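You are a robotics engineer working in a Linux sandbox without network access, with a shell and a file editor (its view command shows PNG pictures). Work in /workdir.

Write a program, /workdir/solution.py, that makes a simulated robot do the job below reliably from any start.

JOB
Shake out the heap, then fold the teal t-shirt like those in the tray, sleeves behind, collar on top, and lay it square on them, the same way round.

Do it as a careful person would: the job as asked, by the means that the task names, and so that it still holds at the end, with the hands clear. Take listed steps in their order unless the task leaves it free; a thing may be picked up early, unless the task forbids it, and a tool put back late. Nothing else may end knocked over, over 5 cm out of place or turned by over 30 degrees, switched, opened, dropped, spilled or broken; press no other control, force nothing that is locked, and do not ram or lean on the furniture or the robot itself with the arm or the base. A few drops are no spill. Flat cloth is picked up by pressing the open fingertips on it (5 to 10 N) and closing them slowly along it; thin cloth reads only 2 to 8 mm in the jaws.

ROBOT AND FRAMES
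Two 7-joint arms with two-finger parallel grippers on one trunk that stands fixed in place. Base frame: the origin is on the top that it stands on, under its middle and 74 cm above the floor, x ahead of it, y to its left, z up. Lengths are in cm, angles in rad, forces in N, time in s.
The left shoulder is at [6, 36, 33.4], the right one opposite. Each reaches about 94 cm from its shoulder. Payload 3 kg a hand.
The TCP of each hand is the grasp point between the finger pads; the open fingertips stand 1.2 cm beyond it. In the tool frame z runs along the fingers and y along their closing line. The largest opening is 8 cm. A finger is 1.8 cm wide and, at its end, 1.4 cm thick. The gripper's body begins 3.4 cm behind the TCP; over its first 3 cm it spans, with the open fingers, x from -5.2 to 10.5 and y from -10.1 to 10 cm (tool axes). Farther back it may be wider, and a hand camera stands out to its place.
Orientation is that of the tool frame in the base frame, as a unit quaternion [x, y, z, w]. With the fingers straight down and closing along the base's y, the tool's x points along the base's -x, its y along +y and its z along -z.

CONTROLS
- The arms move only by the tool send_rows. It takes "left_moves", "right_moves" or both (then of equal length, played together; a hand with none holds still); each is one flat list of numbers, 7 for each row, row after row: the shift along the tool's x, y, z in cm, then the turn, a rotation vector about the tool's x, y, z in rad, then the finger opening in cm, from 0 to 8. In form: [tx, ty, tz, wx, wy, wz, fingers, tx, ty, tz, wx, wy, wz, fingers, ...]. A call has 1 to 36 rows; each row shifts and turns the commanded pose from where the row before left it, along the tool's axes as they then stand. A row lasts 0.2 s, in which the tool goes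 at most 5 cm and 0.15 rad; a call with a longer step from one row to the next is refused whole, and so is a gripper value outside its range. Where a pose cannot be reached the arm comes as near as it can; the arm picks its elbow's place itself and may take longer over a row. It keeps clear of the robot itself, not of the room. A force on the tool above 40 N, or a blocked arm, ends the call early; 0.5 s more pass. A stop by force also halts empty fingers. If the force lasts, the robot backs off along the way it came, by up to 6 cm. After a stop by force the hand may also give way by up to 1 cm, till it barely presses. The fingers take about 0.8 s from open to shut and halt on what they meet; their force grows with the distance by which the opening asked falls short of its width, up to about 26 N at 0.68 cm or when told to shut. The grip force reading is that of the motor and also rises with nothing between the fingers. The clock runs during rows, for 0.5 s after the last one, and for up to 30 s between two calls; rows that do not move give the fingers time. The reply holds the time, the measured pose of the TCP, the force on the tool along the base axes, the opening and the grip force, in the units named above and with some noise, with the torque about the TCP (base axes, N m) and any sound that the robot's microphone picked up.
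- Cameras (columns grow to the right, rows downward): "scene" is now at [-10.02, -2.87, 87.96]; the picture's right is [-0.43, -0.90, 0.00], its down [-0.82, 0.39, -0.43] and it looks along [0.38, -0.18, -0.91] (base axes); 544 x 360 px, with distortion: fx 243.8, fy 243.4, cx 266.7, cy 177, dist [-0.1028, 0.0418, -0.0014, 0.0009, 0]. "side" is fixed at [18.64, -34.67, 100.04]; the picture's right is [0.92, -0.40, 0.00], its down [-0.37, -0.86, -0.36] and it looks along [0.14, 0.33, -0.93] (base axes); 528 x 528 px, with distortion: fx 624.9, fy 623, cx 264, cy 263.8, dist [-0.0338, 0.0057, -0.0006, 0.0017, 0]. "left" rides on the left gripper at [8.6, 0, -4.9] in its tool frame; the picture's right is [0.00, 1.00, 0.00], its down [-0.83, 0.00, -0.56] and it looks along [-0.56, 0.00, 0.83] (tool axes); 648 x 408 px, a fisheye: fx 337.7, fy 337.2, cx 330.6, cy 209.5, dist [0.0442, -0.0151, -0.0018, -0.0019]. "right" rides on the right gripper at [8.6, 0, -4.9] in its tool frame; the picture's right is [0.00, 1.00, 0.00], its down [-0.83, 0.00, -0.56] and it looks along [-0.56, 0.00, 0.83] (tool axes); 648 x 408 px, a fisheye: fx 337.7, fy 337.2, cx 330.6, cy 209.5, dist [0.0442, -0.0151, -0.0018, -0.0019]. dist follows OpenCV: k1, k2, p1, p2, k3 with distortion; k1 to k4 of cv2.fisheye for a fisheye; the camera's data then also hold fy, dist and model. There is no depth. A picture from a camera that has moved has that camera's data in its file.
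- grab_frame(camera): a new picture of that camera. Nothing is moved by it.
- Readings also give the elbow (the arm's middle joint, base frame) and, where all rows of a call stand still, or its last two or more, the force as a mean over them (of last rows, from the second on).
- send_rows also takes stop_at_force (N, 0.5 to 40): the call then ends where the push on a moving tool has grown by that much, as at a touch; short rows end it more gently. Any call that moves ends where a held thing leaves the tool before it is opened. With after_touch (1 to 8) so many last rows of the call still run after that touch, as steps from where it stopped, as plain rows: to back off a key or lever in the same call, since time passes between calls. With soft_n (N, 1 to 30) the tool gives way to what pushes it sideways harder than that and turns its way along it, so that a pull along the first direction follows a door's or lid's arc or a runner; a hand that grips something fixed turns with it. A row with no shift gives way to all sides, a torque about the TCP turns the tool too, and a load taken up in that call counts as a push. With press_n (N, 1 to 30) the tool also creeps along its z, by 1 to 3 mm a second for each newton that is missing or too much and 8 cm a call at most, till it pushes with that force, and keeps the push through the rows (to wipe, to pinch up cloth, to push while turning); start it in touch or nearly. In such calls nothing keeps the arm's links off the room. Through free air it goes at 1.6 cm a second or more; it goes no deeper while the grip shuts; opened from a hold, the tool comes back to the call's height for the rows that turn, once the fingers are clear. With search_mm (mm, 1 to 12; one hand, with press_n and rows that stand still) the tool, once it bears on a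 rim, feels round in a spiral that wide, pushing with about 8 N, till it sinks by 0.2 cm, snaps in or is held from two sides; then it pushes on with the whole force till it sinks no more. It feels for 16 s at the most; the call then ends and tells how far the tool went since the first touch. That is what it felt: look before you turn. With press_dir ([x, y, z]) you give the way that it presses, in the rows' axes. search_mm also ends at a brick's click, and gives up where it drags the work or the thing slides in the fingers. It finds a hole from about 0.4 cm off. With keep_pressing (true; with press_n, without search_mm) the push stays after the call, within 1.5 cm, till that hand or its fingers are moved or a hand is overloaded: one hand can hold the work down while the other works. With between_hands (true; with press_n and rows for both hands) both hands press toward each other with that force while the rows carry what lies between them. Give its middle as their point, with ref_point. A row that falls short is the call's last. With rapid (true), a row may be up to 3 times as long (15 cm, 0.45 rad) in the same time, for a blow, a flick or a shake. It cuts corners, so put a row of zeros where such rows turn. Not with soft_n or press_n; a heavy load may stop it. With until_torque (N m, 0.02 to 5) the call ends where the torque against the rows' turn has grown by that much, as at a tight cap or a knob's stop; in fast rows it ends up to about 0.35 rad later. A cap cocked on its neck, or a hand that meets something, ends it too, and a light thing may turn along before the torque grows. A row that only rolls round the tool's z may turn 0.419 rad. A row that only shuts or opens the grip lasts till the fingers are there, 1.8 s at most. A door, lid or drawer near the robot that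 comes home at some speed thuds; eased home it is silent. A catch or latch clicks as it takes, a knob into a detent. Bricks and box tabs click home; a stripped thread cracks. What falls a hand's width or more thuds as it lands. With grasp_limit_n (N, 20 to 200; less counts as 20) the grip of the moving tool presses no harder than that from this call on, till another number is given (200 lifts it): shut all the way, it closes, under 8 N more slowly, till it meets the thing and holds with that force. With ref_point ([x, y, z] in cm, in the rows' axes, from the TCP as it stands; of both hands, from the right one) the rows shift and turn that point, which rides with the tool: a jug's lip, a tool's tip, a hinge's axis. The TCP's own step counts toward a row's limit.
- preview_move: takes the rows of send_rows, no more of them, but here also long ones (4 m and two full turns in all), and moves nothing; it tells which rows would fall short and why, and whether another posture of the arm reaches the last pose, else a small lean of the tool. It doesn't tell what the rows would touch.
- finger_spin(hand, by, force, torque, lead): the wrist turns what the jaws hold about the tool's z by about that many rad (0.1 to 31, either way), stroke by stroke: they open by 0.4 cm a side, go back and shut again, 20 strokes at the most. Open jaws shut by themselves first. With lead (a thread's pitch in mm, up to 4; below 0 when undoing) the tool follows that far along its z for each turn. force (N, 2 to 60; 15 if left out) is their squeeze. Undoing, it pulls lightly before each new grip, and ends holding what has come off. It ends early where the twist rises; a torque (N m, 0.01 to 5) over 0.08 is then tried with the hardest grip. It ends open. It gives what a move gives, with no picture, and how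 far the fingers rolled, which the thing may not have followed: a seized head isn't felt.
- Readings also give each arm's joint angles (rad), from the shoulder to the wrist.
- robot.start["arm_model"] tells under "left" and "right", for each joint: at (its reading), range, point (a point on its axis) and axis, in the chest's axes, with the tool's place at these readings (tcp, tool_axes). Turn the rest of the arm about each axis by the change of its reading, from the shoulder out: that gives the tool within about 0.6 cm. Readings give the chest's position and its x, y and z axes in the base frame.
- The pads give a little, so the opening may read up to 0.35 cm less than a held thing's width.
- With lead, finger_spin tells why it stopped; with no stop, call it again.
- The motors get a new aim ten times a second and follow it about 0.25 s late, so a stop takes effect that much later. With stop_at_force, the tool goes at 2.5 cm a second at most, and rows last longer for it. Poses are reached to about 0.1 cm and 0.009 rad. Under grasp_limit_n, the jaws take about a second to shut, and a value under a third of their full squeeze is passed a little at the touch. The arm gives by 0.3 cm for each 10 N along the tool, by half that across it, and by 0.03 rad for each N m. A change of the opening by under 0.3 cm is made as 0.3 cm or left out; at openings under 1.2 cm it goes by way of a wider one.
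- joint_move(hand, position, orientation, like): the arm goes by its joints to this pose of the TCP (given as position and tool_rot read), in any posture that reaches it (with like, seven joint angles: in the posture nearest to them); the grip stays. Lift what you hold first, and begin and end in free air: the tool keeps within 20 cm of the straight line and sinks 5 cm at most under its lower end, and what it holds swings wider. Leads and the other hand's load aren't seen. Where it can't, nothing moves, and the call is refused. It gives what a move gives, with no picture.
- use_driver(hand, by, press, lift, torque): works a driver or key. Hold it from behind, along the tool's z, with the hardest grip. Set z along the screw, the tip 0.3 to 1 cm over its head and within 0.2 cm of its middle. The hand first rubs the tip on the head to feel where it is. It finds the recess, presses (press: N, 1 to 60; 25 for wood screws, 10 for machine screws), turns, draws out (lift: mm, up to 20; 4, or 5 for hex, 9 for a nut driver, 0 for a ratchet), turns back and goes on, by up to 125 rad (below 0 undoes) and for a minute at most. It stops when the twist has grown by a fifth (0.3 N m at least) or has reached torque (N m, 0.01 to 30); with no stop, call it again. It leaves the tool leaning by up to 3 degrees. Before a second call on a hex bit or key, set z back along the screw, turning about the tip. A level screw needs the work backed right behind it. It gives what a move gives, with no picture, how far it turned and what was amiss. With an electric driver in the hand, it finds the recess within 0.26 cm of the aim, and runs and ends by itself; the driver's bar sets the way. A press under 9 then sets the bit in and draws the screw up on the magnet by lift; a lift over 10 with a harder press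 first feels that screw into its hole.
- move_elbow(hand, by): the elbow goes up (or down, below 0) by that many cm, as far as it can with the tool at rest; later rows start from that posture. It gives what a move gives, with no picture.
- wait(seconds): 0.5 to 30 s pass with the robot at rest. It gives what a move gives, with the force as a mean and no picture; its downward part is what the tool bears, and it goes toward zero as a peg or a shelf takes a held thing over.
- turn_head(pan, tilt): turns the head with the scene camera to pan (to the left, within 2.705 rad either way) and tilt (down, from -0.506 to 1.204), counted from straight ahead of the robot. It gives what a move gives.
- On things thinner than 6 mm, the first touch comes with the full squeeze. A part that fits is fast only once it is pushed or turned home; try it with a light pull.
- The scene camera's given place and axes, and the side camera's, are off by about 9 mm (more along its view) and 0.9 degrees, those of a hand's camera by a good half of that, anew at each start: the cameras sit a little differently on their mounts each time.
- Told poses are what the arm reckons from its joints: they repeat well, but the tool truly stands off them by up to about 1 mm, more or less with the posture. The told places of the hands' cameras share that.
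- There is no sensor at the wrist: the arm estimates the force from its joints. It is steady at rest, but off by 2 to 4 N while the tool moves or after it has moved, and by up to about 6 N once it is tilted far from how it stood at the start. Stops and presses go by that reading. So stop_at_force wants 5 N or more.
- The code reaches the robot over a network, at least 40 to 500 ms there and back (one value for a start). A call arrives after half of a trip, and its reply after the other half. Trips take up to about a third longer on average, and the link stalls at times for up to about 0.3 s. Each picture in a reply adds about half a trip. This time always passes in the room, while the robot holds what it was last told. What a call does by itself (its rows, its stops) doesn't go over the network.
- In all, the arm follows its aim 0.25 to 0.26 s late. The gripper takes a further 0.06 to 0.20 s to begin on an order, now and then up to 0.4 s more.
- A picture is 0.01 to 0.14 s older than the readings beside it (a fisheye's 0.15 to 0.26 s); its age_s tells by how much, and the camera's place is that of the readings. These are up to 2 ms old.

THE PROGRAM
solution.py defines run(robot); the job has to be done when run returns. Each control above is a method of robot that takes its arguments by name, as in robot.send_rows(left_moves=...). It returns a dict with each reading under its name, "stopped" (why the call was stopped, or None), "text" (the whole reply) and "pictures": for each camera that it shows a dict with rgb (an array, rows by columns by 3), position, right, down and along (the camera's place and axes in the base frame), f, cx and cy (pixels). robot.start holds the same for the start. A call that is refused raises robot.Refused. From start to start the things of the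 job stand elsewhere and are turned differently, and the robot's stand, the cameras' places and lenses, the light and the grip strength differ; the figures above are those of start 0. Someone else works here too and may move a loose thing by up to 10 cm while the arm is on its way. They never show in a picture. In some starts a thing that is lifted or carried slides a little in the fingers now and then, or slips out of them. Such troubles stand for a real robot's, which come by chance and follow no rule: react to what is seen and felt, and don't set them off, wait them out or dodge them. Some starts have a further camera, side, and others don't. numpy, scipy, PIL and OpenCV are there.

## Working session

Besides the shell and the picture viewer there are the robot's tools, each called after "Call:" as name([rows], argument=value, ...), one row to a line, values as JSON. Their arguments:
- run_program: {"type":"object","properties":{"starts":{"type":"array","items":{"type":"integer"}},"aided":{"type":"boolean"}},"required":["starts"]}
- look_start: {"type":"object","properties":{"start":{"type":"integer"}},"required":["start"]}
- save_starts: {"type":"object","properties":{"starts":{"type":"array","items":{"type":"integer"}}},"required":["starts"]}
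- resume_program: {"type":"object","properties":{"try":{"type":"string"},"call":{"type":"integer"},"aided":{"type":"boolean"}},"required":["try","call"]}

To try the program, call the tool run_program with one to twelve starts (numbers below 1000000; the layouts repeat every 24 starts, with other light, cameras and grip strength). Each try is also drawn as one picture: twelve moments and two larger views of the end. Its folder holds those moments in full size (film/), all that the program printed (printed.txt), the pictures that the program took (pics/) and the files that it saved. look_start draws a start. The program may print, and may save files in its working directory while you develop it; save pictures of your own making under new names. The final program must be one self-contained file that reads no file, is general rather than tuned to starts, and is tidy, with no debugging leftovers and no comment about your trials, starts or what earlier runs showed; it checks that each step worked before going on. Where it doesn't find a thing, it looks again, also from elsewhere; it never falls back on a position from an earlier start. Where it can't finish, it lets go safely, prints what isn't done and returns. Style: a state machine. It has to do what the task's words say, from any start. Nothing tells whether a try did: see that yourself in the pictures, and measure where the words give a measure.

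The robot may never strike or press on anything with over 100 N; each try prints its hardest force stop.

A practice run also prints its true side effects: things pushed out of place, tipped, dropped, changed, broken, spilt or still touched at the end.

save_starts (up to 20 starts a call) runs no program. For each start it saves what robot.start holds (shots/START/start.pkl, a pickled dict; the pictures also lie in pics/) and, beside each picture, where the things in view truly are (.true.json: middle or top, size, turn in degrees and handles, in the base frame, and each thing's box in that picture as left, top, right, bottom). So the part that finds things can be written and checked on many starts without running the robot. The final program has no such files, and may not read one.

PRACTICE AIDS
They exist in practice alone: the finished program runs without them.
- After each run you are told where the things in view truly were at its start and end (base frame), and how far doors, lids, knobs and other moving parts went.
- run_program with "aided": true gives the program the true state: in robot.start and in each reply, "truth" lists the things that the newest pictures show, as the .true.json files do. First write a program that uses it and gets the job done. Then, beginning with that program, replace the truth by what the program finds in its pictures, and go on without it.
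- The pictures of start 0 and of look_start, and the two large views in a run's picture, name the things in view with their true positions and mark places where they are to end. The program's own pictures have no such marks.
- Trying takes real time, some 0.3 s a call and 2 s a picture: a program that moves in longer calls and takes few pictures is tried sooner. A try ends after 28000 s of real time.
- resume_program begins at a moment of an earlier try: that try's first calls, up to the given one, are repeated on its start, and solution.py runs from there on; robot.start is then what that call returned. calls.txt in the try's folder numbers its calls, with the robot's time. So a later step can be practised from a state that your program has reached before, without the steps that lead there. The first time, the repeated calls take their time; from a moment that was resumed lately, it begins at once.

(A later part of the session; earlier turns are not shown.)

View /workdir/tmp/o.png

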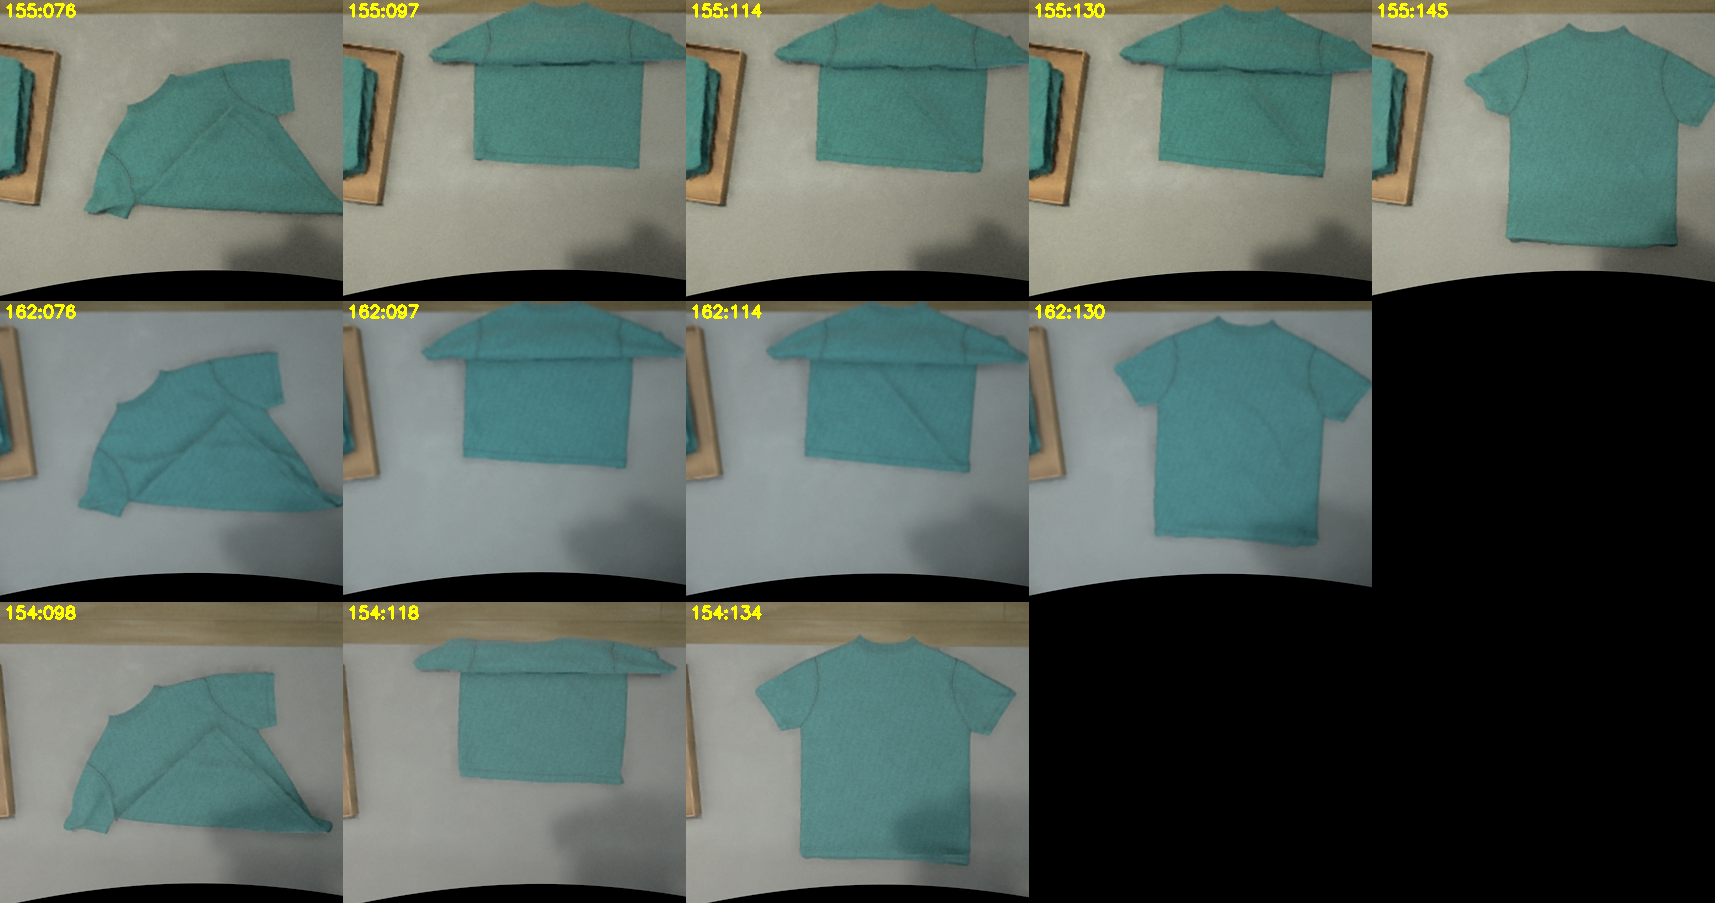

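```bash
cd /workdir && wc -l dev/*.py && cat build.sh && cat dev/job.py
```

```text
  125 dev/base.py
   14 dev/dbg.py
   20 dev/e1.py
   64 dev/e2.py
   28 dev/e3.py
   22 dev/e4.py
   91 dev/e5.py
   29 dev/e6.py
   32 dev/f1.py
   55 dev/f2.py
   31 dev/f3.py
   31 dev/f4.py
   23 dev/f5.py
   16 dev/f6.py
   22 dev/f7.py
  116 dev/h.py
  752 dev/job.py
   18 dev/lib2.py
  218 dev/motion.py
  157 dev/vision.py
 1864 total
#!/bin/bash
cd /workdir
if [ "$1" = final ]; then cat dev/motion.py dev/vision.py dev/job.py | grep -v '#D$' > solution.py
else cat dev/motion.py dev/vision.py dev/job.py dev/dbg.py > solution.py; fi
python3 -m py_compile solution.py && wc -l solution.py


def find_neck(patch, origin, angle):
    """Refines where the neckline of a shirt with this hem lies: its dip and the misfit."""
    origin, angle, misfit = patch.fit(NECK_SHAPE, origin, angle)
    return local_frame(origin, angle)[0](NECK_DIP), misfit


def box_of(patch, angle):
    """The rectangle round a folded shirt that points about this way: middle, angle, width and length."""
    to_local = local_frame(patch.middle, angle)[1]
    uv = to_local(patch.outline)
    low, high = uv[:, 1].min(), uv[:, 1].max()
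    flanks = [uv[(uv[:, 1] > low + 4) & (uv[:, 1] < high - 4) & (uv[:, 0] * s > 0)] for s in (1, -1)]
    if min(map(len, flanks)) < 10:
        raise Setback("the shirt has no straight sides")
    lines = [np.polyfit(flank[:, 1], flank[:, 0], 1) for flank in flanks]
    slope, offset = np.mean(lines, 0)
    origin = local_frame(patch.middle, angle)[0]([offset, 0])
    to_base, to_local = local_frame(origin, angle + np.arctan(slope))
    low, high = np.quantile(to_local(patch.outline)[:, 1], [0.02, 0.98])
    return to_base([0, (low + high) / 2]), wrap(angle + np.arctan(slope)), lines[0][1] - lines[1][1], high - low


def sighting(view, patch):
    """The picture and the pixel at which it shows the middle of this patch's print."""
    return view.picture, project(view.picture, np.array([*patch.motif.mean(0), view.height]), view.mount)


def reprojection(sightings, point, mount):
    return np.ravel([project(picture, point, mount) - pixel for picture, pixel in sightings])


def calibrate(sightings, guess):
    """The camera's shift and turn on its bracket, and the place of a mark, from its pixels in several pictures."""
    def misfit(p):
        return np.concatenate([reprojection(sightings, p[6:], p[:6]) / 0.6, p[:3] / [0.3, 0.3, 0.7], p[3:6] / 0.006,
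                               (p[6:] - guess) / 2.0])
    p = least_squares(misfit, [0, 0, 0, 0, 0, 0, *guess], x_scale=[1, 1, 1, 0.02, 0.02, 0.02, 1, 1, 1]).x
    log("calibrate", p[:3], p[3:6] * 57.3, p[6:], misfit(p)[:2 * len(sightings)] * 0.6)  #D
    return p[:6], p[6:]


# ---------------------------------------------------------------- two hands

# Both hands facing each other across a point: half their span, the way that is ahead for them,
# their lean that way, and how much higher than the point the left one is.
Bar = namedtuple("Bar", "x y z half angle lean tilt", defaults=(0.0, 0.0, 0.0))

PARKED = np.array([41.0, -76.0, 28.0, 0.2, 0.0, 0.0])
APART = {"left": np.array([46.0, 30.0, 28.0, -0.8, 0.0, 0.0]), "right": PARKED}


def clearance(poses):
    """How near the two arms come to each other, as seen from above."""
    left, right = (np.vstack([np.linspace(SHOULDER[s], poses[s][:3] - HAND_LENGTH * finger_axis(poses[s][4:]), 16),
                              poses[s][:3]])[:, :2] for s in SIDES)
    return np.linalg.norm(left[:, None] - right, axis=-1).min()


def tightness(poses, swings):
    """By how much the arms pass nearer to each other in these swings than is safe or than they stand at the ends."""
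    gaps = []
    for side, goal in swings:
        gaps += [clearance({**poses, side: pose}) for pose in np.linspace(poses[side], goal, 9)]
        poses = {**poses, side: goal}
    return max(round(min(26.0, gaps[0], gaps[-1]) - min(gaps) - 1.0), 0)


def raised(poses, rise):
    """These poses this much higher, and as much farther ahead as the arms need for that."""
    def added_strain(option):
        return round(sum(max(pose_strain(s, option[s]) - pose_strain(s, poses[s]), 0) for s in poses), 1)
    return min(({s: p + [ahead, 0, rise, 0, 0, 0] for s, p in poses.items()} for ahead in range(16)), key=added_strain)


def bar_poses(bar):
    middle, out = np.array(bar[:3]), np.array([*(bar.half * heading(bar.angle + np.pi / 2)), bar.tilt])
    return easy_poses({s: (middle + SIGN[s] * out, bar.angle - SIGN[s] * np.pi / 2) for s in SIDES},
                      lean=bar.lean * heading(bar.angle))


def facing(left, right):
    """Pinch spots for two hands that face each other and close across the line between them."""
    angle = angle_of(left - right) - np.pi / 2
    return {"left": (left, wrap(angle) - np.pi / 2), "right": (right, wrap(angle) + np.pi / 2)}


def cramped(spots):
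    """Grows as a hand has to work nearer to its own shoulder."""
    return -min(np.linalg.norm(spots[s][0] - SHOULDER[s][:2]) for s in SIDES)


def pairings(a, b):
    """The ways to share two points between the hands without crossing the arms, the roomiest first."""
    return sorted((facing(left, right) for left, right in ((a, b), (b, a)) if left[1] - right[1] > -8), key=cramped)


def pinch_poses(spots, height):
    """The hands' poses for pinching at these spots, or None where an arm cannot stand so."""
    poses = easy_poses({s: ([*point, height], yaw) for s, (point, yaw) in spots.items()}, level=True)
    if any(pose_strain(s, p) > 1.2 or abs(p[3] - middle_yaw(s, p)) > 2.7 for s, p in poses.items()):
        log("strained", poses)  #D
        return None
    return poses


# ---------------------------------------------------------------- the job

NEAREST = 21.0               # both hands can work side by side from this far ahead
VIEW_RANGE = np.array([[30.0, -22.0], [55.0, 12.0]])      # where the left camera can look straight down from high up
# The hands' way over the pile with the hanging packet: ahead of the pile's middle, above its top, and their lean.
STACKING_TRACK = [(-16.2, 25.5, -0.3), (-15.5, 21.2, -0.3), (-10.9, 17.2, -0.3), (-4.0, 10.5, -0.2), (2.2, 6.2, -0.3), (7.6, 4.2, -0.4)]
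HELD_GAP = 0.1               # the jaws read at least this with cloth in them
MOST_HANGS, MOST_MISSES, TIME_LIMIT = 20, 9, 1800.0
TIME_LIMIT = 450.0  #D


class Job:
    """Each state does one step, checks it and returns the next state."""

    def __init__(self, robot):
        self.robot = robot
        self.arms = Arms(robot)
        self.mount = np.zeros(6)
        self.pile_middle = self.pile_angle = self.pile_size = self.pile_print = None
        self.pile_top = 4.0
        self.lane = None                    # y of the line along which the shirt is laid out
        self.edge = NEAREST + 43.0          # x at which the table ends
        self.sight = self.shirt = None      # the newest view with the shirt in it, and its patch there
        self.axis = None                    # its hem's middle and the way to its collar
        self.handles = []                   # corners that it had best be hung from next
        self.grips = None                   # where the hands let go of it last
        self.front_up = False
        self.hangs = self.shakes = self.lays = self.pulls = self.misses = 0
        self.failed = self.trouble = None   # the last state that failed, and why

    @property
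    def near(self):
        """The x at which the hem is to lie."""
        return np.clip(self.edge - 41.0, NEAREST, NEAREST + 2.5)

    @property
    def collar_hangs(self):
        """Whether the collar of the spread shirt hangs over the table's end, out of sight."""
        return self.axis[0][0] + NECK_PEAK[1] > self.edge + 3.5

    def beyond_pile(self, points):
        """How far these points lie outside the pile's outline."""
        uv = local_frame(self.pile_middle, self.pile_angle)[1](points)
        return np.max(np.abs(uv) - np.array(self.pile_size) / 2, axis=-1)

    # ------------------------------------------------------------ moving

    def move(self, paths, **options):
        if not self.arms.move(paths, **options):
            raise Setback(self.arms.read["stopped"] or "a pose was out of reach")

    def reach(self, goal):
        """Swings the arms to these poses in the order that keeps them farthest apart; tells whether there was a way."""
        orders = [list(goal.items())]
        if len(goal) == 2:
            orders += [orders[0][::-1]] + [[(b, APART[b]), (a, goal[a]), (b, goal[b])] for a, b in (SIDES, SIDES[::-1])]
        orders.sort(key=lambda swings: tightness({s: self.arms.pose(s) for s in SIDES}, swings))
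        return any(all(self.arms.swing(side, pose) for side, pose in swings) for swings in orders)

    def travel(self, goal):
        if not self.reach(goal):
            raise Miss("there is no way for the arms")

    def pinch(self, choices, opening, height=2.2, doubt=0.0):
        """Pinches the cloth at the first set of spots within reach, feeling down for it by up to doubt."""
        for spots in choices:
            low = pinch_poses(spots, height)
            if low is None:
                continue
            descent = {s: [raised(low, rise)[s] for rise in (8.0, 3.0, 0.0)] for s in spots}
            if self.reach(raised(low, 12.0)) and self.arms.can_move(descent):
                break
        else:
            raise Miss("no place to pinch is within reach")
        self.move(descent, step=4.2, opening=opening)
        self.close_on_cloth(spots, opening, 7 + int(3 * doubt))
        say(self.arms, "pinched")  #D
        self.arms.move({s: [self.arms.pose(s) + [0, 0, 1.2, 0, 0, 0]] for s in spots})
        if min(self.arms.gap(s) for s in spots) < HELD_GAP:
            raise Miss("the pinch caught no cloth")

    def close_on_cloth(self, sides, opening, rests):
        """Presses the open fingertips down and closes them slowly; after a stop by force, goes on from there."""
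        for _ in range(4):
            steps = [opening] * rests + list(np.arange(opening, 0, -0.45)[1:]) if opening > 1.2 else []
            if self.arms.fingers(sides, steps + [0, 0, 0], press_n=5):
                return
            opening, rests = min(self.arms.gap(s) for s in sides), 2
        raise Miss("the pinch was stopped")

    def check_hold(self, sides):
        if min(self.arms.gap(s) for s in sides) < HELD_GAP:
            raise Setback("the cloth has left the fingers")

    def lift(self, sides, rise):
        self.move({s: [p] for s, p in raised({s: self.arms.pose(s) for s in sides}, rise).items()})

    def release(self, sides, opening=3.5, onward=None):
        """Opens the hands and lifts them clear; given the way onward, the fingers tip the gripped end over that way."""
        self.arms.fingers(sides, [opening] * 4)
        if onward is not None:
            self.move({s: [self.arms.pose(s) + [*(1.1 * heading(onward)), 1.2, 0, 0, 0]] for s in sides})
        self.lift(sides, 11.0)

    def shake(self, sides):
        self.move({s: [self.arms.pose(s) - [0, 0, d, 0, 0, 0] for d in (9, 9, 0, 0)] * 2 for s in sides},
                  step=14.0, rapid=True, rest=1)
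        self.check_hold(sides)

    def bar(self):
        """Where the two hands are."""
        left, right = (self.arms.pose(s) for s in SIDES)
        middle, out = (left + right) / 2, (left - right) / 2
        angle = wrap(angle_of(out) - np.pi / 2)
        return Bar(*middle[:3], np.hypot(*out[:2]), angle, middle[4:] @ heading(angle), out[2])

    def carry(self, stations, step=4.6, **options):
        """Takes both hands through these stations as if they held a bar."""
        poses = []
        for start, end in zip([self.bar(), *stations], stations):
            way = Bar(*np.subtract(end, start))
            length = np.linalg.norm(way[:3]) + abs(way.angle) * Bar(*end).half + abs(way.half)
            count = int(max(length / step, abs(way.angle) / 0.12)) + 2
            poses += [bar_poses(Bar(*station)) for station in np.linspace(start, end, count)[1:]]
        self.move({s: [p[s] for p in poses] for s in SIDES}, **options)

    def let_go(self):
        """Sets down whatever the hands still hold, in the middle of the table, and lifts them clear."""
        arms = self.arms
        shut = [s for s in SIDES if arms.opening[s] < 1]
        holding = [s for s in shut if arms.gap(s) >= HELD_GAP and arms.pose(s)[2] > 6]
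        try:
            for side in set(shut) - set(holding):
                arms.fingers([side], [4.0] * 4)
            for side in SIDES:
                pose = arms.pose(side)
                if side not in holding and pose[2] < 12:
                    pose[:2] += 4.0 * unit((pose - arms.pose(OTHER[side]))[:2])
                    arms.move({side: [raised({side: pose}, 11.0)[side]]}, 2.5)
            if len(holding) == 2:
                self.carry([Bar(x, self.lane, z, self.bar().half) for x, z in ((56, 40), (32, 5))])
            elif holding:
                side, free = holding[0], OTHER[holding[0]]
                self.lift([side], max(40.0 - arms.pose(side)[2], 0))
                self.travel({free: APART[free]})
                self.move({side: [easy_pose(side, [44, self.lane + SIGN[side] * y, z], -SIGN[side] * np.pi / 2)
                                  for y, z in ((-12, 46), (14, 6))]})
        finally:
            if holding:
                self.release(holding, 4.0)

    # ------------------------------------------------------------ looking

    def view(self, side, plane):
        before = self.arms.read[side + "_position"]  #D
        self.arms.read = self.robot.wait(seconds=0.5)
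        if np.linalg.norm(np.subtract(before, self.arms.read[side + "_position"])) > 0.05: log("unsettled", np.subtract(before, self.arms.read[side + "_position"]))  #D
        reply = self.robot.grab_frame(camera=side)
        truth(reply)  #D
        return TopView(reply["pictures"][side], plane, self.mount if side == "left" else np.zeros(6))

    def look(self, target, height, plane=0.4, yaw=0.0, slant=0.0):
        self.travel({"right": PARKED, "left": viewing_pose("left", target, height, yaw, slant)})
        return self.view("left", plane)

    def loose_patch(self, view, least=150):
        """The largest teal patch that is not just the pile."""
        for patch in view.patches:
            if patch.area > least and (np.linalg.norm(patch.middle - self.pile_middle) > 14 or patch.area > 640):
                return patch
        return None

    def find_shirt(self, near, height=60.0):
        """Looks at the shirt from above; where it is missed or cut off, looks again from elsewhere."""
        places, patch = [(x, y) for y in VIEW_RANGE[:, 1] for x in VIEW_RANGE[:, 0]], None
        for _ in range(6):
            self.sight = self.look(near, height)
            patch = self.loose_patch(self.sight)
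            if patch is not None:
                middle = np.clip((patch.points.min(0) + patch.points.max(0)) / 2, *VIEW_RANGE)
                if not patch.cut or np.linalg.norm(middle - near) < 1.5:
< truncated lines 316-513 >
...("inspect area", patch.area, "cut", patch.cut, "hem", origin, np.degrees(wrap(angle)), misfit, "motif", patch.motif_area, "edge", self.edge)  #D
        self.axis, self.front_up = (origin, wrap(angle)), patch.motif_area > 4
        if self.beyond_pile(patch.points).min() < 0:
            return self.shake_out
        if self.follow_pile(self.sight.picture):
            self.choose_lane()
        hem_shows = misfit < 0.75 and patch.area > 650
        if hem_shows and not self.front_up and abs(wrap(angle)) < 0.25:
            if self.lies_flat():
                return self.fold_left
            if origin[0] > self.near + 2 and self.pulls < 2 and self.misses < 3:
                return self.draw_flat
        if self.lays > 4 or self.misses > 2 or not (hem_shows or self.grips):
            self.handles = [self.hem_corner(-1 if self.front_up else 1)] if hem_shows else []
            return self.shake_out
        return self.take_sleeves if hem_shows else self.take_corners

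    def take_corners(self):
        """Takes the sleeve that hung lowest and the one that was held.
        If the lowest corner is no sleeve, the shirt is hung anew from there."""
        corners = self.shirt.corners()
        across = heading(angle_of(self.grips[0] - self.grips[1]) + np.pi / 2)
        held = [min(corners, key=lambda c: np.linalg.norm(c[0] - grip) - 3 * c[2]) for grip in self.grips]
        lowest = max(corners, key=lambda c: abs((c[0] - held[0][0]) @ across) + 4 * c[2])
        hem, sleeve = sorted(held, key=lambda c: np.linalg.norm(c[0] - lowest[0]))
        span, flank = (np.linalg.norm(lowest[0] - c[0]) for c in (sleeve, hem))
        log("corners", span, flank, hem[0], sleeve[0], lowest[0])  #D
        if not (39.5 < span < 53.5 and 14.0 < flank < 41.0) or self.shirt.area < 760:
            self.handles = [lowest]
            return self.shake_out
        self.pinch(pairings(*(point + (1.7 + 0.5 * self.misses) * inward for point, inward, _ in (sleeve, lowest))), 4.0)
        return self.lay_out

    def take_sleeves(self):
        """Takes the shirt's own left sleeve with the left hand and its right one with the other, so that its back will
        face the robot. Where the arms would cross for that, the left hand hangs it anew by its left hem corner."""
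        origin, angle = self.axis
        to_base = local_frame(origin, angle)[0]
        side = -1 if self.front_up or abs(angle) > 2.0 else 1
        inset = (1.0 + 0.3 * self.misses) * np.array([1.6, 0.7])
        left, right = (to_base((self.sleeve_tip(s) - inset) * [s, 1]) for s in (side, -side))
        if left[1] - right[1] < 5:
            self.handles = [self.hem_corner(side)]
            return self.shake_out
        self.pinch([facing(left, right)], 4.0)
        return self.lay_out

    def lay_out(self):
        """Lays the shirt, held by its sleeves, away from the robot, hem first and back up.
        The last stretch draws back, so that the collar comes to lie beyond the sleeves."""
        end = np.clip(self.edge - 3.0, NEAREST + 33.0, self.near + 36.5)
        self.lay(0.8, 23.4, [(end - 27.0, 37.0), (end + 3.0, 14.5), (end + 2.5, 9.0), (end, 3.0)])
        return self.inspect

    def hem_corner(self, side):
        """A corner of the hem and the way inward: side 1 is to the left of the way to the collar, -1 to the right."""
        to_base = local_frame(*self.axis)[0]
        inward = unit(to_base([-side, 1]) - to_base([0, 0]))
        outside = to_base([side * HEM_CORNER[0], 0]) - 2 * inward
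        return self.shirt.outline[np.argmin(np.linalg.norm(self.shirt.outline - outside, axis=1))], inward

    def sleeve_tip(self, side):
        """The outermost point of a sleeve: how far it lies to its side and up from the hem."""
        uv = local_frame(*self.axis)[1](self.shirt.outline) * [side, 1]
        return uv[np.argmax(uv @ [1, 0.45])]

    def draw_flat(self):
        """Lifts the hem till the pleats fall out of the body, and draws it back to its place."""
        slack = np.clip(CUFF_HIGH[1] - np.mean([self.sleeve_tip(s)[1] for s in (1, -1)]), 0, 14)
        self.pinch([facing(*(point + (2.1 + 0.4 * self.misses) * inward for point, inward in map(self.hem_corner, (1, -1))))], 3.5)
        self.pulls += 1
        x, y, _, half, angle = self.bar()[:5]
        top = np.clip(self.edge - 33.0, 25.0, 32.0)
        ahead, line = top - 3.5 - slack, self.shirt.middle[1]
        track = [(x + ahead, top), (self.near + 11.0, 12.0), (self.near + 4.0, 3.0), (self.near + 2.0, 2.8)]
        self.carry([Bar(x + 0.5 * ahead, y, 12.0, half, angle)] + [Bar(x, line, z, half) for x, z in track], 3.5, rest=1)
        self.check_hold(SIDES)
        self.release(SIDES)
        self.misses = 0
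        return self.inspect

    def fold_side(self, side, crease):
        """Folds one side with its sleeve onto the back, along a crease this far from the middle line."""
        origin, angle = self.axis
        to_base = local_frame(origin, angle)[0]
        far, near = SIDES[::side]
        inset = 0.4 * self.misses
        grips = {far: self.sleeve_tip(side) - [1.5 + inset, 1.0], near: np.array([14.4 - inset, 2.0 + inset])}
        log("side", side, grips[far])  #D
        self.pinch([{s: (to_base(grips[s] * [side, 1]), angle) for s in SIDES}], 3.5)
        paths = {}
        for hand in SIDES:
            u, v = grips[hand]
            flap, (short, landing) = u - crease, (1.9, 4.0) if hand == far else (1.2, 2.8)
            paths[hand] = [np.array([*to_base([side * (crease + a * flap + b * short), v]), z + c * flap, angle, 0, 0])
                           for a, b, z, c in ((0.6, 0, 1.5, 0.6), (-0.1, 0.2, 1.5, 0.75), (-0.7, 0.7, 2, 0.4), (-1, 1, landing, 0))]
        self.move(paths, step=2.5, rest=1)
        self.check_hold(SIDES)
        self.release(SIDES, 3.0, angle - side * np.pi / 2)
        self.misses = 0

    def fold_left(self):
        self.fold_side(1, self.pile_size[0] / 2 + 0.3)
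        return self.fold_right

    def fold_right(self):
        """Makes sure that the left side lies folded, and folds the right one so that the width comes out right."""
        origin, angle = self.axis
        patch = self.find_shirt(origin + 22 * heading(angle), 56.0)
        origin, angle, misfit = patch.fit(RIGHT_HEM_SHAPE if self.collar_hangs else HALF_FOLDED_SHAPE, origin, angle)
        crease = self.pile_size[0] / 2 + 0.3
        excess = local_frame(origin, angle)[1](patch.outline)[:, 0].max() - crease
        log("half", origin - self.axis[0], np.degrees(angle - self.axis[1]), misfit, excess + crease)  #D
        if misfit > 0.9 or excess > 3.2:
            raise Setback("the left side is not folded in")
        self.axis = origin, angle
        self.fold_side(-1, crease - 0.8 * np.clip(excess - 0.2, -1.0, 1.5))
        return self.fold_hem

    def measure(self, near, height):
        """Looks at the partly folded shirt: finds its near end, and tells its width, length and what sticks out."""
        patch = self.find_shirt(near, height)
        middle, angle, width, length = box_of(patch, self.axis[1])
        to_base, to_local = local_frame(middle, angle)
        u, v = to_local(patch.outline).T
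        start = np.median(v[(np.abs(u) < 7.5) & (v < 0)])
        self.axis = to_base([0, start]), angle
        log("measure", *self.axis, "width", width, "length", v.max() - start, "out", np.abs(u).max() - width / 2)  #D
        return width, v.max() - start, np.abs(u).max() - width / 2

    def fold_hem(self):
        """Makes sure that both sides lie folded, and folds the hem up to the shoulders.
        A collar that hangs over the table's end is drawn in first, by lifting the hem straight up."""
        width, length, sticking_out = self.measure(self.axis[0] + 22 * heading(self.axis[1]), 56.0)
        length = NECK_PEAK[1] + 1.0 if self.collar_hangs else length
        if abs(width - self.pile_size[0] - 0.7) > 3.0 or abs(length - NECK_PEAK[1]) > 3 or sticking_out > 2.0:
            raise Setback("the sides are not folded neatly")
        origin, angle = self.axis
        to_base = local_frame(origin, angle)[0]
        half, inset = width / 2 - 1.9, 2.2 + 0.4 * self.misses
        self.pinch([facing(to_base([half, inset]), to_base([-half, inset]))], 4.5, 2.6, 0.4)
        end = min(2 * (length - self.pile_size[1]) - 3.6, length - 2.8)
        drawn, start = (5.0, (inset, 14.0)) if self.collar_hangs else (0.0, (0.15 * end, 8.0))
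        self.carry([Bar(*to_base([0, start[0]]), start[1], half, angle)], 1.0)
        arc = [(0.35, 13, 0), (0.57, 13.5, -0.1), (0.8, 10, -0.3), (1.0, 5.6, -0.4)]
        self.carry([Bar(*to_base([0, a * end - drawn]), z, half, angle, lean) for a, z, lean in arc], 3.0, rest=1)
        say(self.arms, "landed")  #D
        self.check_hold(SIDES)
        self.release(SIDES, 3.5, angle)
        self.axis, self.misses = (to_base([0, length / 2 - drawn]), angle), 0
        return self.stack

    def stack(self):
        """Lifts the packet by its fold and lays it on the pile, turned over so that the collar is on top."""
        self.find_pile(self.pile_middle)
        strip_angle = self.axis[1]
        width, length, sticking_out = self.measure(self.axis[0] + 11 * heading(strip_angle), 38.0)
        if self.axis[0][0] + length > self.edge + 3.0:
            length = max(length, self.pile_size[1])
        if abs(width - self.pile_size[0] - 1.3) > 3.0 or abs(length - self.pile_size[1] - 1.0) > 3.5 or sticking_out > 2.0:
            raise Setback("the hem is not folded up neatly")
        origin, angle = self.axis[0], (self.axis[1] + strip_angle) / 2
        to_base = local_frame(origin, angle)[0]
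        half = width / 2 - 2.0
        self.pinch([facing(to_base([half, 2.0]), to_base([-half, 2.0]))], 5.0, 3.0, 0.8)
        self.carry([Bar(*to_base([0, v]), z, half, angle) for v, z in ((3, 8), (9, 18), (14, 25), (14, 31))], 3.5, rest=4)
        self.check_hold(SIDES)
        say(self.arms, "lifted")  #D
        skew = self.skew()
        for station in np.linspace(self.bar(), self.over_pile(half, skew, *STACKING_TRACK[0]), 4)[1:]:
            self.carry([station], 3.5)
            self.arms.raise_elbows()
        say(self.arms, "over")  #D
        if self.follow_pile(self.view("left", self.pile_top).picture):
            self.carry([self.over_pile(half, skew, *STACKING_TRACK[0])], 3.5, rest=2)
        self.check_hold(SIDES)
        self.carry([self.over_pile(half, skew, *point) for point in STACKING_TRACK[1:]], 2.5, rest=1)
        say(self.arms, "stacked")  #D
        self.release(SIDES, 3.5, self.pile_angle)
        self.misses = 0
        return self.check

    def skew(self):
        """The angle by which the lifted packet hangs to the left in the grip, from the shoulder that each hand sees."""
        bar, shoulders = self.bar(), []
        for side in SIDES:
            patches = self.view(side, bar.z - 18.0).patches
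            if not patches:
                return 0.0
            out, ahead = (local_frame(bar[:2], bar.angle)[1](patches[0].outline) * [SIGN[side], 1]).T
            end = out > out.max() - 5.5
            shoulders.append(out[end & (ahead <= max(ahead[end].min(), (ahead[end].min() + ahead[end].max()) / 2 - 0.5))].max())
        log("skew", np.array(shoulders))  #D
        return np.clip((shoulders[0] - shoulders[1] + 0.2) / 25.0, -0.16, 0.16)

    def over_pile(self, half, skew, ahead, above, lean=0.0):
        """The station of the hands this far ahead of the pile's middle and above its top, set against the packet's skew."""
        point = self.pile_middle + ahead * heading(self.pile_angle)
        tipped = np.arctan2(max(ahead + 13.0, 0), above)
        return Bar(*point, self.pile_top + 0.9 + above, half, self.pile_angle + skew * np.sin(tipped), lean,
                   -skew * half * np.cos(tipped))

    def check(self):
        """Makes sure that the pile has grown by a shirt that lies square on it, the same way round."""
        sightings = []
        for shift in (-16.0, 0.0):
            view = self.look(self.pile_middle + [0, shift], 42.0, self.pile_top + 1.5)
            patch = min(view.patches, key=lambda p: np.linalg.norm(p.middle - self.pile_middle), default=None)
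            if patch is None:
                raise Setback("the pile is not to be seen")
            if patch.motif_area > 8:
                sightings.append(sighting(view, patch))
        self.shirt = patch
        if len(sightings) < 2:
            return self.shake_out
        mark = least_squares(lambda p: reprojection(sightings, p, self.mount), [*self.pile_print, self.pile_top]).x
        to_local = local_frame(self.pile_middle, self.pile_angle)[1]
        aside, along = to_local(mark[:2]) - to_local(self.pile_print)
        overhang = self.beyond_pile(patch.outline).max()
        uv = to_local(patch.outline)  #D
        log("check", uv.min(0), uv.max(0), patch.area, patch.motif_area, "print", aside, along, mark[2] - self.pile_top, "overhang", overhang)  #D
        if mark[2] < self.pile_top + 0.7 and overhang < 2.0:
            raise Setback("the shirt is neither on the table nor on the pile")
        if overhang > 3.3 or abs(aside) > 2.3 or abs(along) > 4.3:
            return self.shake_out
        pb = local_frame(self.pile_middle, self.pile_angle)[0]  #D
        self.travel({"left": np.array([*pb([-18, 0]), 16, self.pile_angle + 0.9, *(heading(self.pile_angle + 1.57) * 0.3)])}); self.robot.grab_frame(camera="left")  #D
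        for along in (-4.0, 4.0): self.look(self.pile_middle + along * heading(self.pile_angle), 29.0, self.pile_top + 2, self.pile_angle + 1.5)  #D
        return None

    def recover(self):
        """Frees the hands after a step that failed and chooses where to go on."""
        self.let_go()
        if self.lane is None:
            return self.survey
        if not isinstance(self.trouble, Miss):
            self.grips = None
        elif self.misses < 4 and self.failed in (self.fold_right, self.fold_hem, self.stack):
            return self.failed
        return self.inspect

    def step(self, state):
        """Runs one state and returns the next."""
        say(self.arms, "STATE " + state.__name__)  #D
        try:
            return state()
        except (Setback, self.robot.Refused) as trouble:
            log("SETBACK", trouble)  #D
            self.failed, self.trouble, self.misses = state, trouble, self.misses + 1
            return self.recover

    def withdraw(self):
        self.let_go()
        self.travel(APART)

    def worth_going_on(self):
        return self.hangs <= MOST_HANGS and self.misses <= MOST_MISSES and self.arms.read["clock"] < TIME_LIMIT


def run(robot):
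    job = Job(robot)
    state = job.survey
    while state is not None and job.worth_going_on():
        state = job.step(state)
    if state is not None:
        print(f"Not done: the shirt does not lie folded on the pile ({job.trouble or 'it would not lie flat'}).")
    job.step(job.withdraw)
```

```bash
cd /workdir && cat dev/motion.py
```

```text
import time  #D
from collections import namedtuple

import numpy as np
import cv2
from scipy import ndimage
from scipy.optimize import least_squares
from scipy.spatial.transform import Rotation

SIDES = ("left", "right")
SIGN = {"left": 1.0, "right": -1.0}
OTHER = {"left": "right", "right": "left"}
SHOULDER = {s: np.array([6.0, 36.0 * SIGN[s], 33.4]) for s in SIDES}
UPPER_ARM, FOREARM, WRIST_OFFSET, HAND_LENGTH = 32.66, 39.28, 8.8, 20.7
UPPER_ARM_CRANK, FOREARM_CRANK = 0.255, 0.212      # angles between these links and their joints' axes
WRISTS_APART = 22.0                                # nearer than this, the arms swing their elbows out
LEANS = np.mgrid[-1.2:1.21:0.05, -1.2:1.21:0.05].reshape(2, -1).T
LEANS = LEANS[np.hypot(*LEANS.T) < 1.25]


class Setback(Exception):
    """A step did not work out."""


class Miss(Setback):
    """A step did not get started: the shirt lies as it did."""


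def unit(v):
    v = np.asarray(v, float)
    return v / np.maximum(np.linalg.norm(v, axis=-1, keepdims=True), 1e-9)


def heading(angle):
    return np.array([np.cos(angle), np.sin(angle)])


def angle_of(v):
    return float(np.arctan2(v[1], v[0]))


def wrap(angle, about=0.0, period=2 * np.pi):
    return about + (angle - about + period / 2) % period - period / 2


def finger_axis(lean):
    """Direction of the fingers for a lean (the angle they point forward and to the left)."""
    size = np.linalg.norm(lean, axis=-1, keepdims=True)
    return np.concatenate([unit(lean) * np.sin(size), -np.cos(size)], -1)


def tool_matrix(pose):
    """A pose is x, y, z, yaw, lean x, lean y; at yaw 0 the camera is behind the fingers and looks ahead."""
    upright = Rotation.from_euler("z", pose[3]) * Rotation.from_quat([0, 1, 0, 0])
    return (Rotation.from_rotvec([pose[5], -pose[4], 0]) * upright).as_matrix()


def middle_yaw(side, point):
    """The yaw at which the last joint is in the middle of its range."""
    return angle_of(np.asarray(point[:2]) - SHOULDER[side][:2]) - 0.79 * SIGN[side]


def elbow_up(side, point, leans):
    """For each lean, the arm with its elbow straight up: its bearing, the distance from shoulder
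    to wrist, and how steeply the upper arm rises and the forearm falls."""
    z = finger_axis(leans)
    d = point - HAND_LENGTH * z - SHOULDER[side]
    d = d - WRIST_OFFSET * unit(d - z * np.sum(d * z, -1, keepdims=True))
    span = np.linalg.norm(d, axis=-1)
    rise = np.arctan2(d[:, 2], np.hypot(d[:, 0], d[:, 1]))
    upper, fore = (np.arccos(np.clip((a ** 2 + span ** 2 - b ** 2) / (2 * a * span), -1, 1))
                   for a, b in ((UPPER_ARM, FOREARM), (FOREARM, UPPER_ARM)))
    return np.arctan2(d[:, 1], d[:, 0]), span, upper + rise, fore - rise


def posture(side, pose):
    """Joint angles near those that give this pose with the elbow straight up."""
    bearing, _, upper, fore = np.ravel(elbow_up(side, pose[:3], pose[None, 4:]))
    upper, fore = upper + UPPER_ARM_CRANK, fore + FOREARM_CRANK
    return [-SIGN[side] * bearing, np.pi / 2 - upper, 0.0, upper + fore, 0.0,
            np.pi / 2 - fore - pose[4:] @ heading(bearing), SIGN[side] * (pose[3] - bearing)]


def strain(side, point, leans):
    """How far (cm) each lean leaves the arm from an easy posture: in reach, the elbow away from the wall behind
    and the wrist away from the other arm's base."""
    _, span, upper, _ = elbow_up(side, point, leans)
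    wrist = point - HAND_LENGTH * finger_axis(leans)
    crowding = np.interp(wrist[:, 2], [23, 33], [20, 27.5]) - np.linalg.norm(wrist[:, :2] - SHOULDER[OTHER[side]][:2], axis=1)
    return np.maximum([22.5 - span, span - 69.0, -UPPER_ARM * np.cos(upper) - 11.0, crowding], 0).sum(0)


def pose_strain(side, pose):
    return float(strain(side, pose[:3], pose[None, 4:6])[0])


def easy_poses(spots, level=False, lean=(0.0, 0.0)):
    """Poses for the hands at (point, yaw), leaning as wished as far as that is easy for the arms and keeps
    the wrists apart. With level, a hand leans only about its closing line, so its fingertips stay equally high."""
    options, costs = {}, {}
    for side, (point, yaw) in spots.items():
        leans = np.outer(np.arange(-0.8, 0.81, 0.05), heading(yaw)) if level else LEANS
        dip = np.maximum(np.abs(leans @ heading(yaw + np.pi / 2)), leans @ heading(yaw))
        leans = leans[dip < (point[2] + 2.2) / 12]          # the gripper's body stays off the table
        cost = np.sum((leans - lean) ** 2, 1) + 0.5 * strain(side, np.asarray(point, float), leans)
        best = np.argsort(cost)[:200]
        options[side], costs[side] = leans[best], cost[best]
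    picks = dict.fromkeys(spots, 0)
    if len(spots) == 2:
        apart = np.subtract(spots["left"][0], spots["right"][0])[:2]
        left, right = (-26.0 * finger_axis(options[s])[:, :2] @ unit(apart) for s in SIDES)
        crowding = np.maximum(WRISTS_APART - (np.linalg.norm(apart) + left[:, None] - right), 0)
        total = costs["left"][:, None] + costs["right"] + 0.03 * crowding
        picks = dict(zip(SIDES, np.unravel_index(np.argmin(total), total.shape)))
    return {s: np.array([*point, yaw, *options[s][picks[s]]]) for s, (point, yaw) in spots.items()}


def easy_pose(side, point, yaw):
    return easy_poses({side: (point, yaw)})[side]


class Arms:
    """Sends pose paths to the robot and keeps its newest readings."""

    def __init__(self, robot):
        self.robot = robot
        self.read = robot.start
        self.opening = {s: float(np.clip(robot.start[s + "_finger_gap"], 0, 8)) for s in SIDES}

    def gap(self, side):
        return self.read[side + "_finger_gap"]

    def pose(self, side):
        point = np.array(self.read[side + "_position"], float)
        turn = Rotation.from_quat(self.read[side + "_tool_rot"])
        z = turn.as_matrix()[:, 2]
        lean = unit(z[:2]) * np.arccos(np.clip(-z[2], -1, 1))
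        x = (Rotation.from_rotvec([lean[1], -lean[0], 0]).inv() * turn).as_matrix()[:, 0]
        return np.array([*point, wrap(angle_of(-x), middle_yaw(side, point)), *lean])

    def send(self, rows, **options):
        """Plays rows; tells whether all of them ran."""
        for first in range(0, len(next(iter(rows.values()))), 36):
            part = {s: np.asarray(r, float)[first:first + 36] for s, r in rows.items()}
            self.read = self.robot.send_rows(**{s + "_moves": r.ravel().tolist() for s, r in part.items()}, **options)
            self.opening.update({s: r[-1, 6] for s, r in part.items()})
            if self.read["stopped"] or "out of reach" in self.read["text"]:
                log("SHORT", self.read["stopped"], [l for l in self.read["text"].split("\n") if "out of reach" in l], [(np.round(self.pose(s), 2).tolist(), self.read[s + "_elbow"], self.read[s + "_joint angles"]) for s in SIDES] if "outside" in str(self.read["stopped"]) or "robot" in str(self.read["stopped"]) else "")  #D
                return False
        return True

    def track(self, paths, step, turn):
        """Poses at most a step apart that take the hands together from where they are through their paths."""
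        chains = {s: np.vstack([self.pose(s), p]) for s, p in paths.items()}
        legs = np.stack([np.diff(c, axis=0) for c in chains.values()])
        swing = np.abs(legs[..., 3]) + np.linalg.norm(legs[..., 4:], axis=-1)
        counts = np.maximum(np.linalg.norm(legs[..., :3], axis=-1) / step, swing / turn).max(0)
        counts = np.maximum(np.ceil(counts), 1).astype(int)
        return {s: np.vstack([c[0], *(np.linspace(a, b, n + 1)[1:] for a, b, n in zip(c, c[1:], counts))])
                for s, c in chains.items()}

    def rows(self, track, rest=0, opening=None):
        """The rows that play a track, and so many more that stand still."""
        rows = {}
        for side, poses in track.items():
            poses = [*poses, *[poses[-1]] * rest]
            frames = [tool_matrix(p) for p in poses]
            grip = self.opening[side] if opening is None else opening
            rows[side] = [[*(A.T @ (b[:3] - a[:3])), *Rotation.from_matrix(A.T @ B).as_rotvec(), grip]
                          for a, b, A, B in zip(poses, poses[1:], frames, frames[1:])]
        return rows

    def move(self, paths, step=4.8, rest=0, opening=None, rapid=False):
        """Tells whether the hands got through their paths; where an arm cannot keep up, they go on in small steps."""
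        track = self.track(paths, step, 0.14)
        if self.send(self.rows(track, rest, opening), rapid=rapid):
            return True
        stopped = self.read["stopped"] or ""
        if rapid or "blocked" not in stopped or "outside" in stopped:
            return False
        passed = np.argmin(sum(np.linalg.norm(t[:-1, :3] - self.pose(s)[:3], axis=1) for s, t in track.items()))
        return self.send(self.rows(self.track({s: t[passed + 1:] for s, t in track.items()}, 0.8, 0.03), rest, opening))

    def swing(self, side, pose):
        """Takes one arm by its joints to a pose in free air; tells whether there was a way."""
        if np.abs((self.pose(side) - pose) / [0.4, 0.4, 0.4, 0.03, 0.03, 0.03]).max() < 1:
            return True
        try:
            self.read = self.robot.joint_move(hand=side, position=pose[:3].tolist(), like=posture(side, pose),
                                              orientation=Rotation.from_matrix(tool_matrix(pose)).as_quat().tolist())
        except self.robot.Refused:
            log("refused", side, pose, str(__import__("sys").exc_info()[1])[:300])  #D
            return False
        if self.read["stopped"]:
            raise Setback(self.read["stopped"])
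        return True

    def can_move(self, paths):
        """Asks the preview, which takes the other arm as standing still even where both move."""
        rows = self.rows(self.track(paths, 20.0, 0.6))
        text = self.robot.preview_move(**{s + "_moves": np.ravel(r).tolist() for s, r in rows.items()})["text"]
        if "every row is in reach" not in text: log("preview", text[:400])  #D
        return "every row is in reach" in text or (len(paths) == 2 and "meet the other arm" in text)

    def fingers(self, sides, openings, **options):
        """One row for each opening; a slight roll keeps the rows at their usual length."""
        rows = [[0, 0, 0, 0, 0, 0.002 * (-1) ** i, g] for i, g in enumerate(openings)]
        return self.send({s: rows for s in sides}, **options)

    def raise_elbows(self):
        """Brings back up an elbow that has swung out to the side."""
        for side in SIDES:
            pose = self.pose(side)
            across = heading(angle_of((pose[:3] - HAND_LENGTH * finger_axis(pose[4:]) - SHOULDER[side])[:2]) + np.pi / 2)
            off = (np.array(self.read[side + "_elbow"]) - SHOULDER[side])[:2] @ across
            if abs(off) > 6.0:
                self.read = self.robot.move_elbow(hand=side, by=15.0)
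                log("elbow", side, off, self.read[side + "_elbow"])  #D
```

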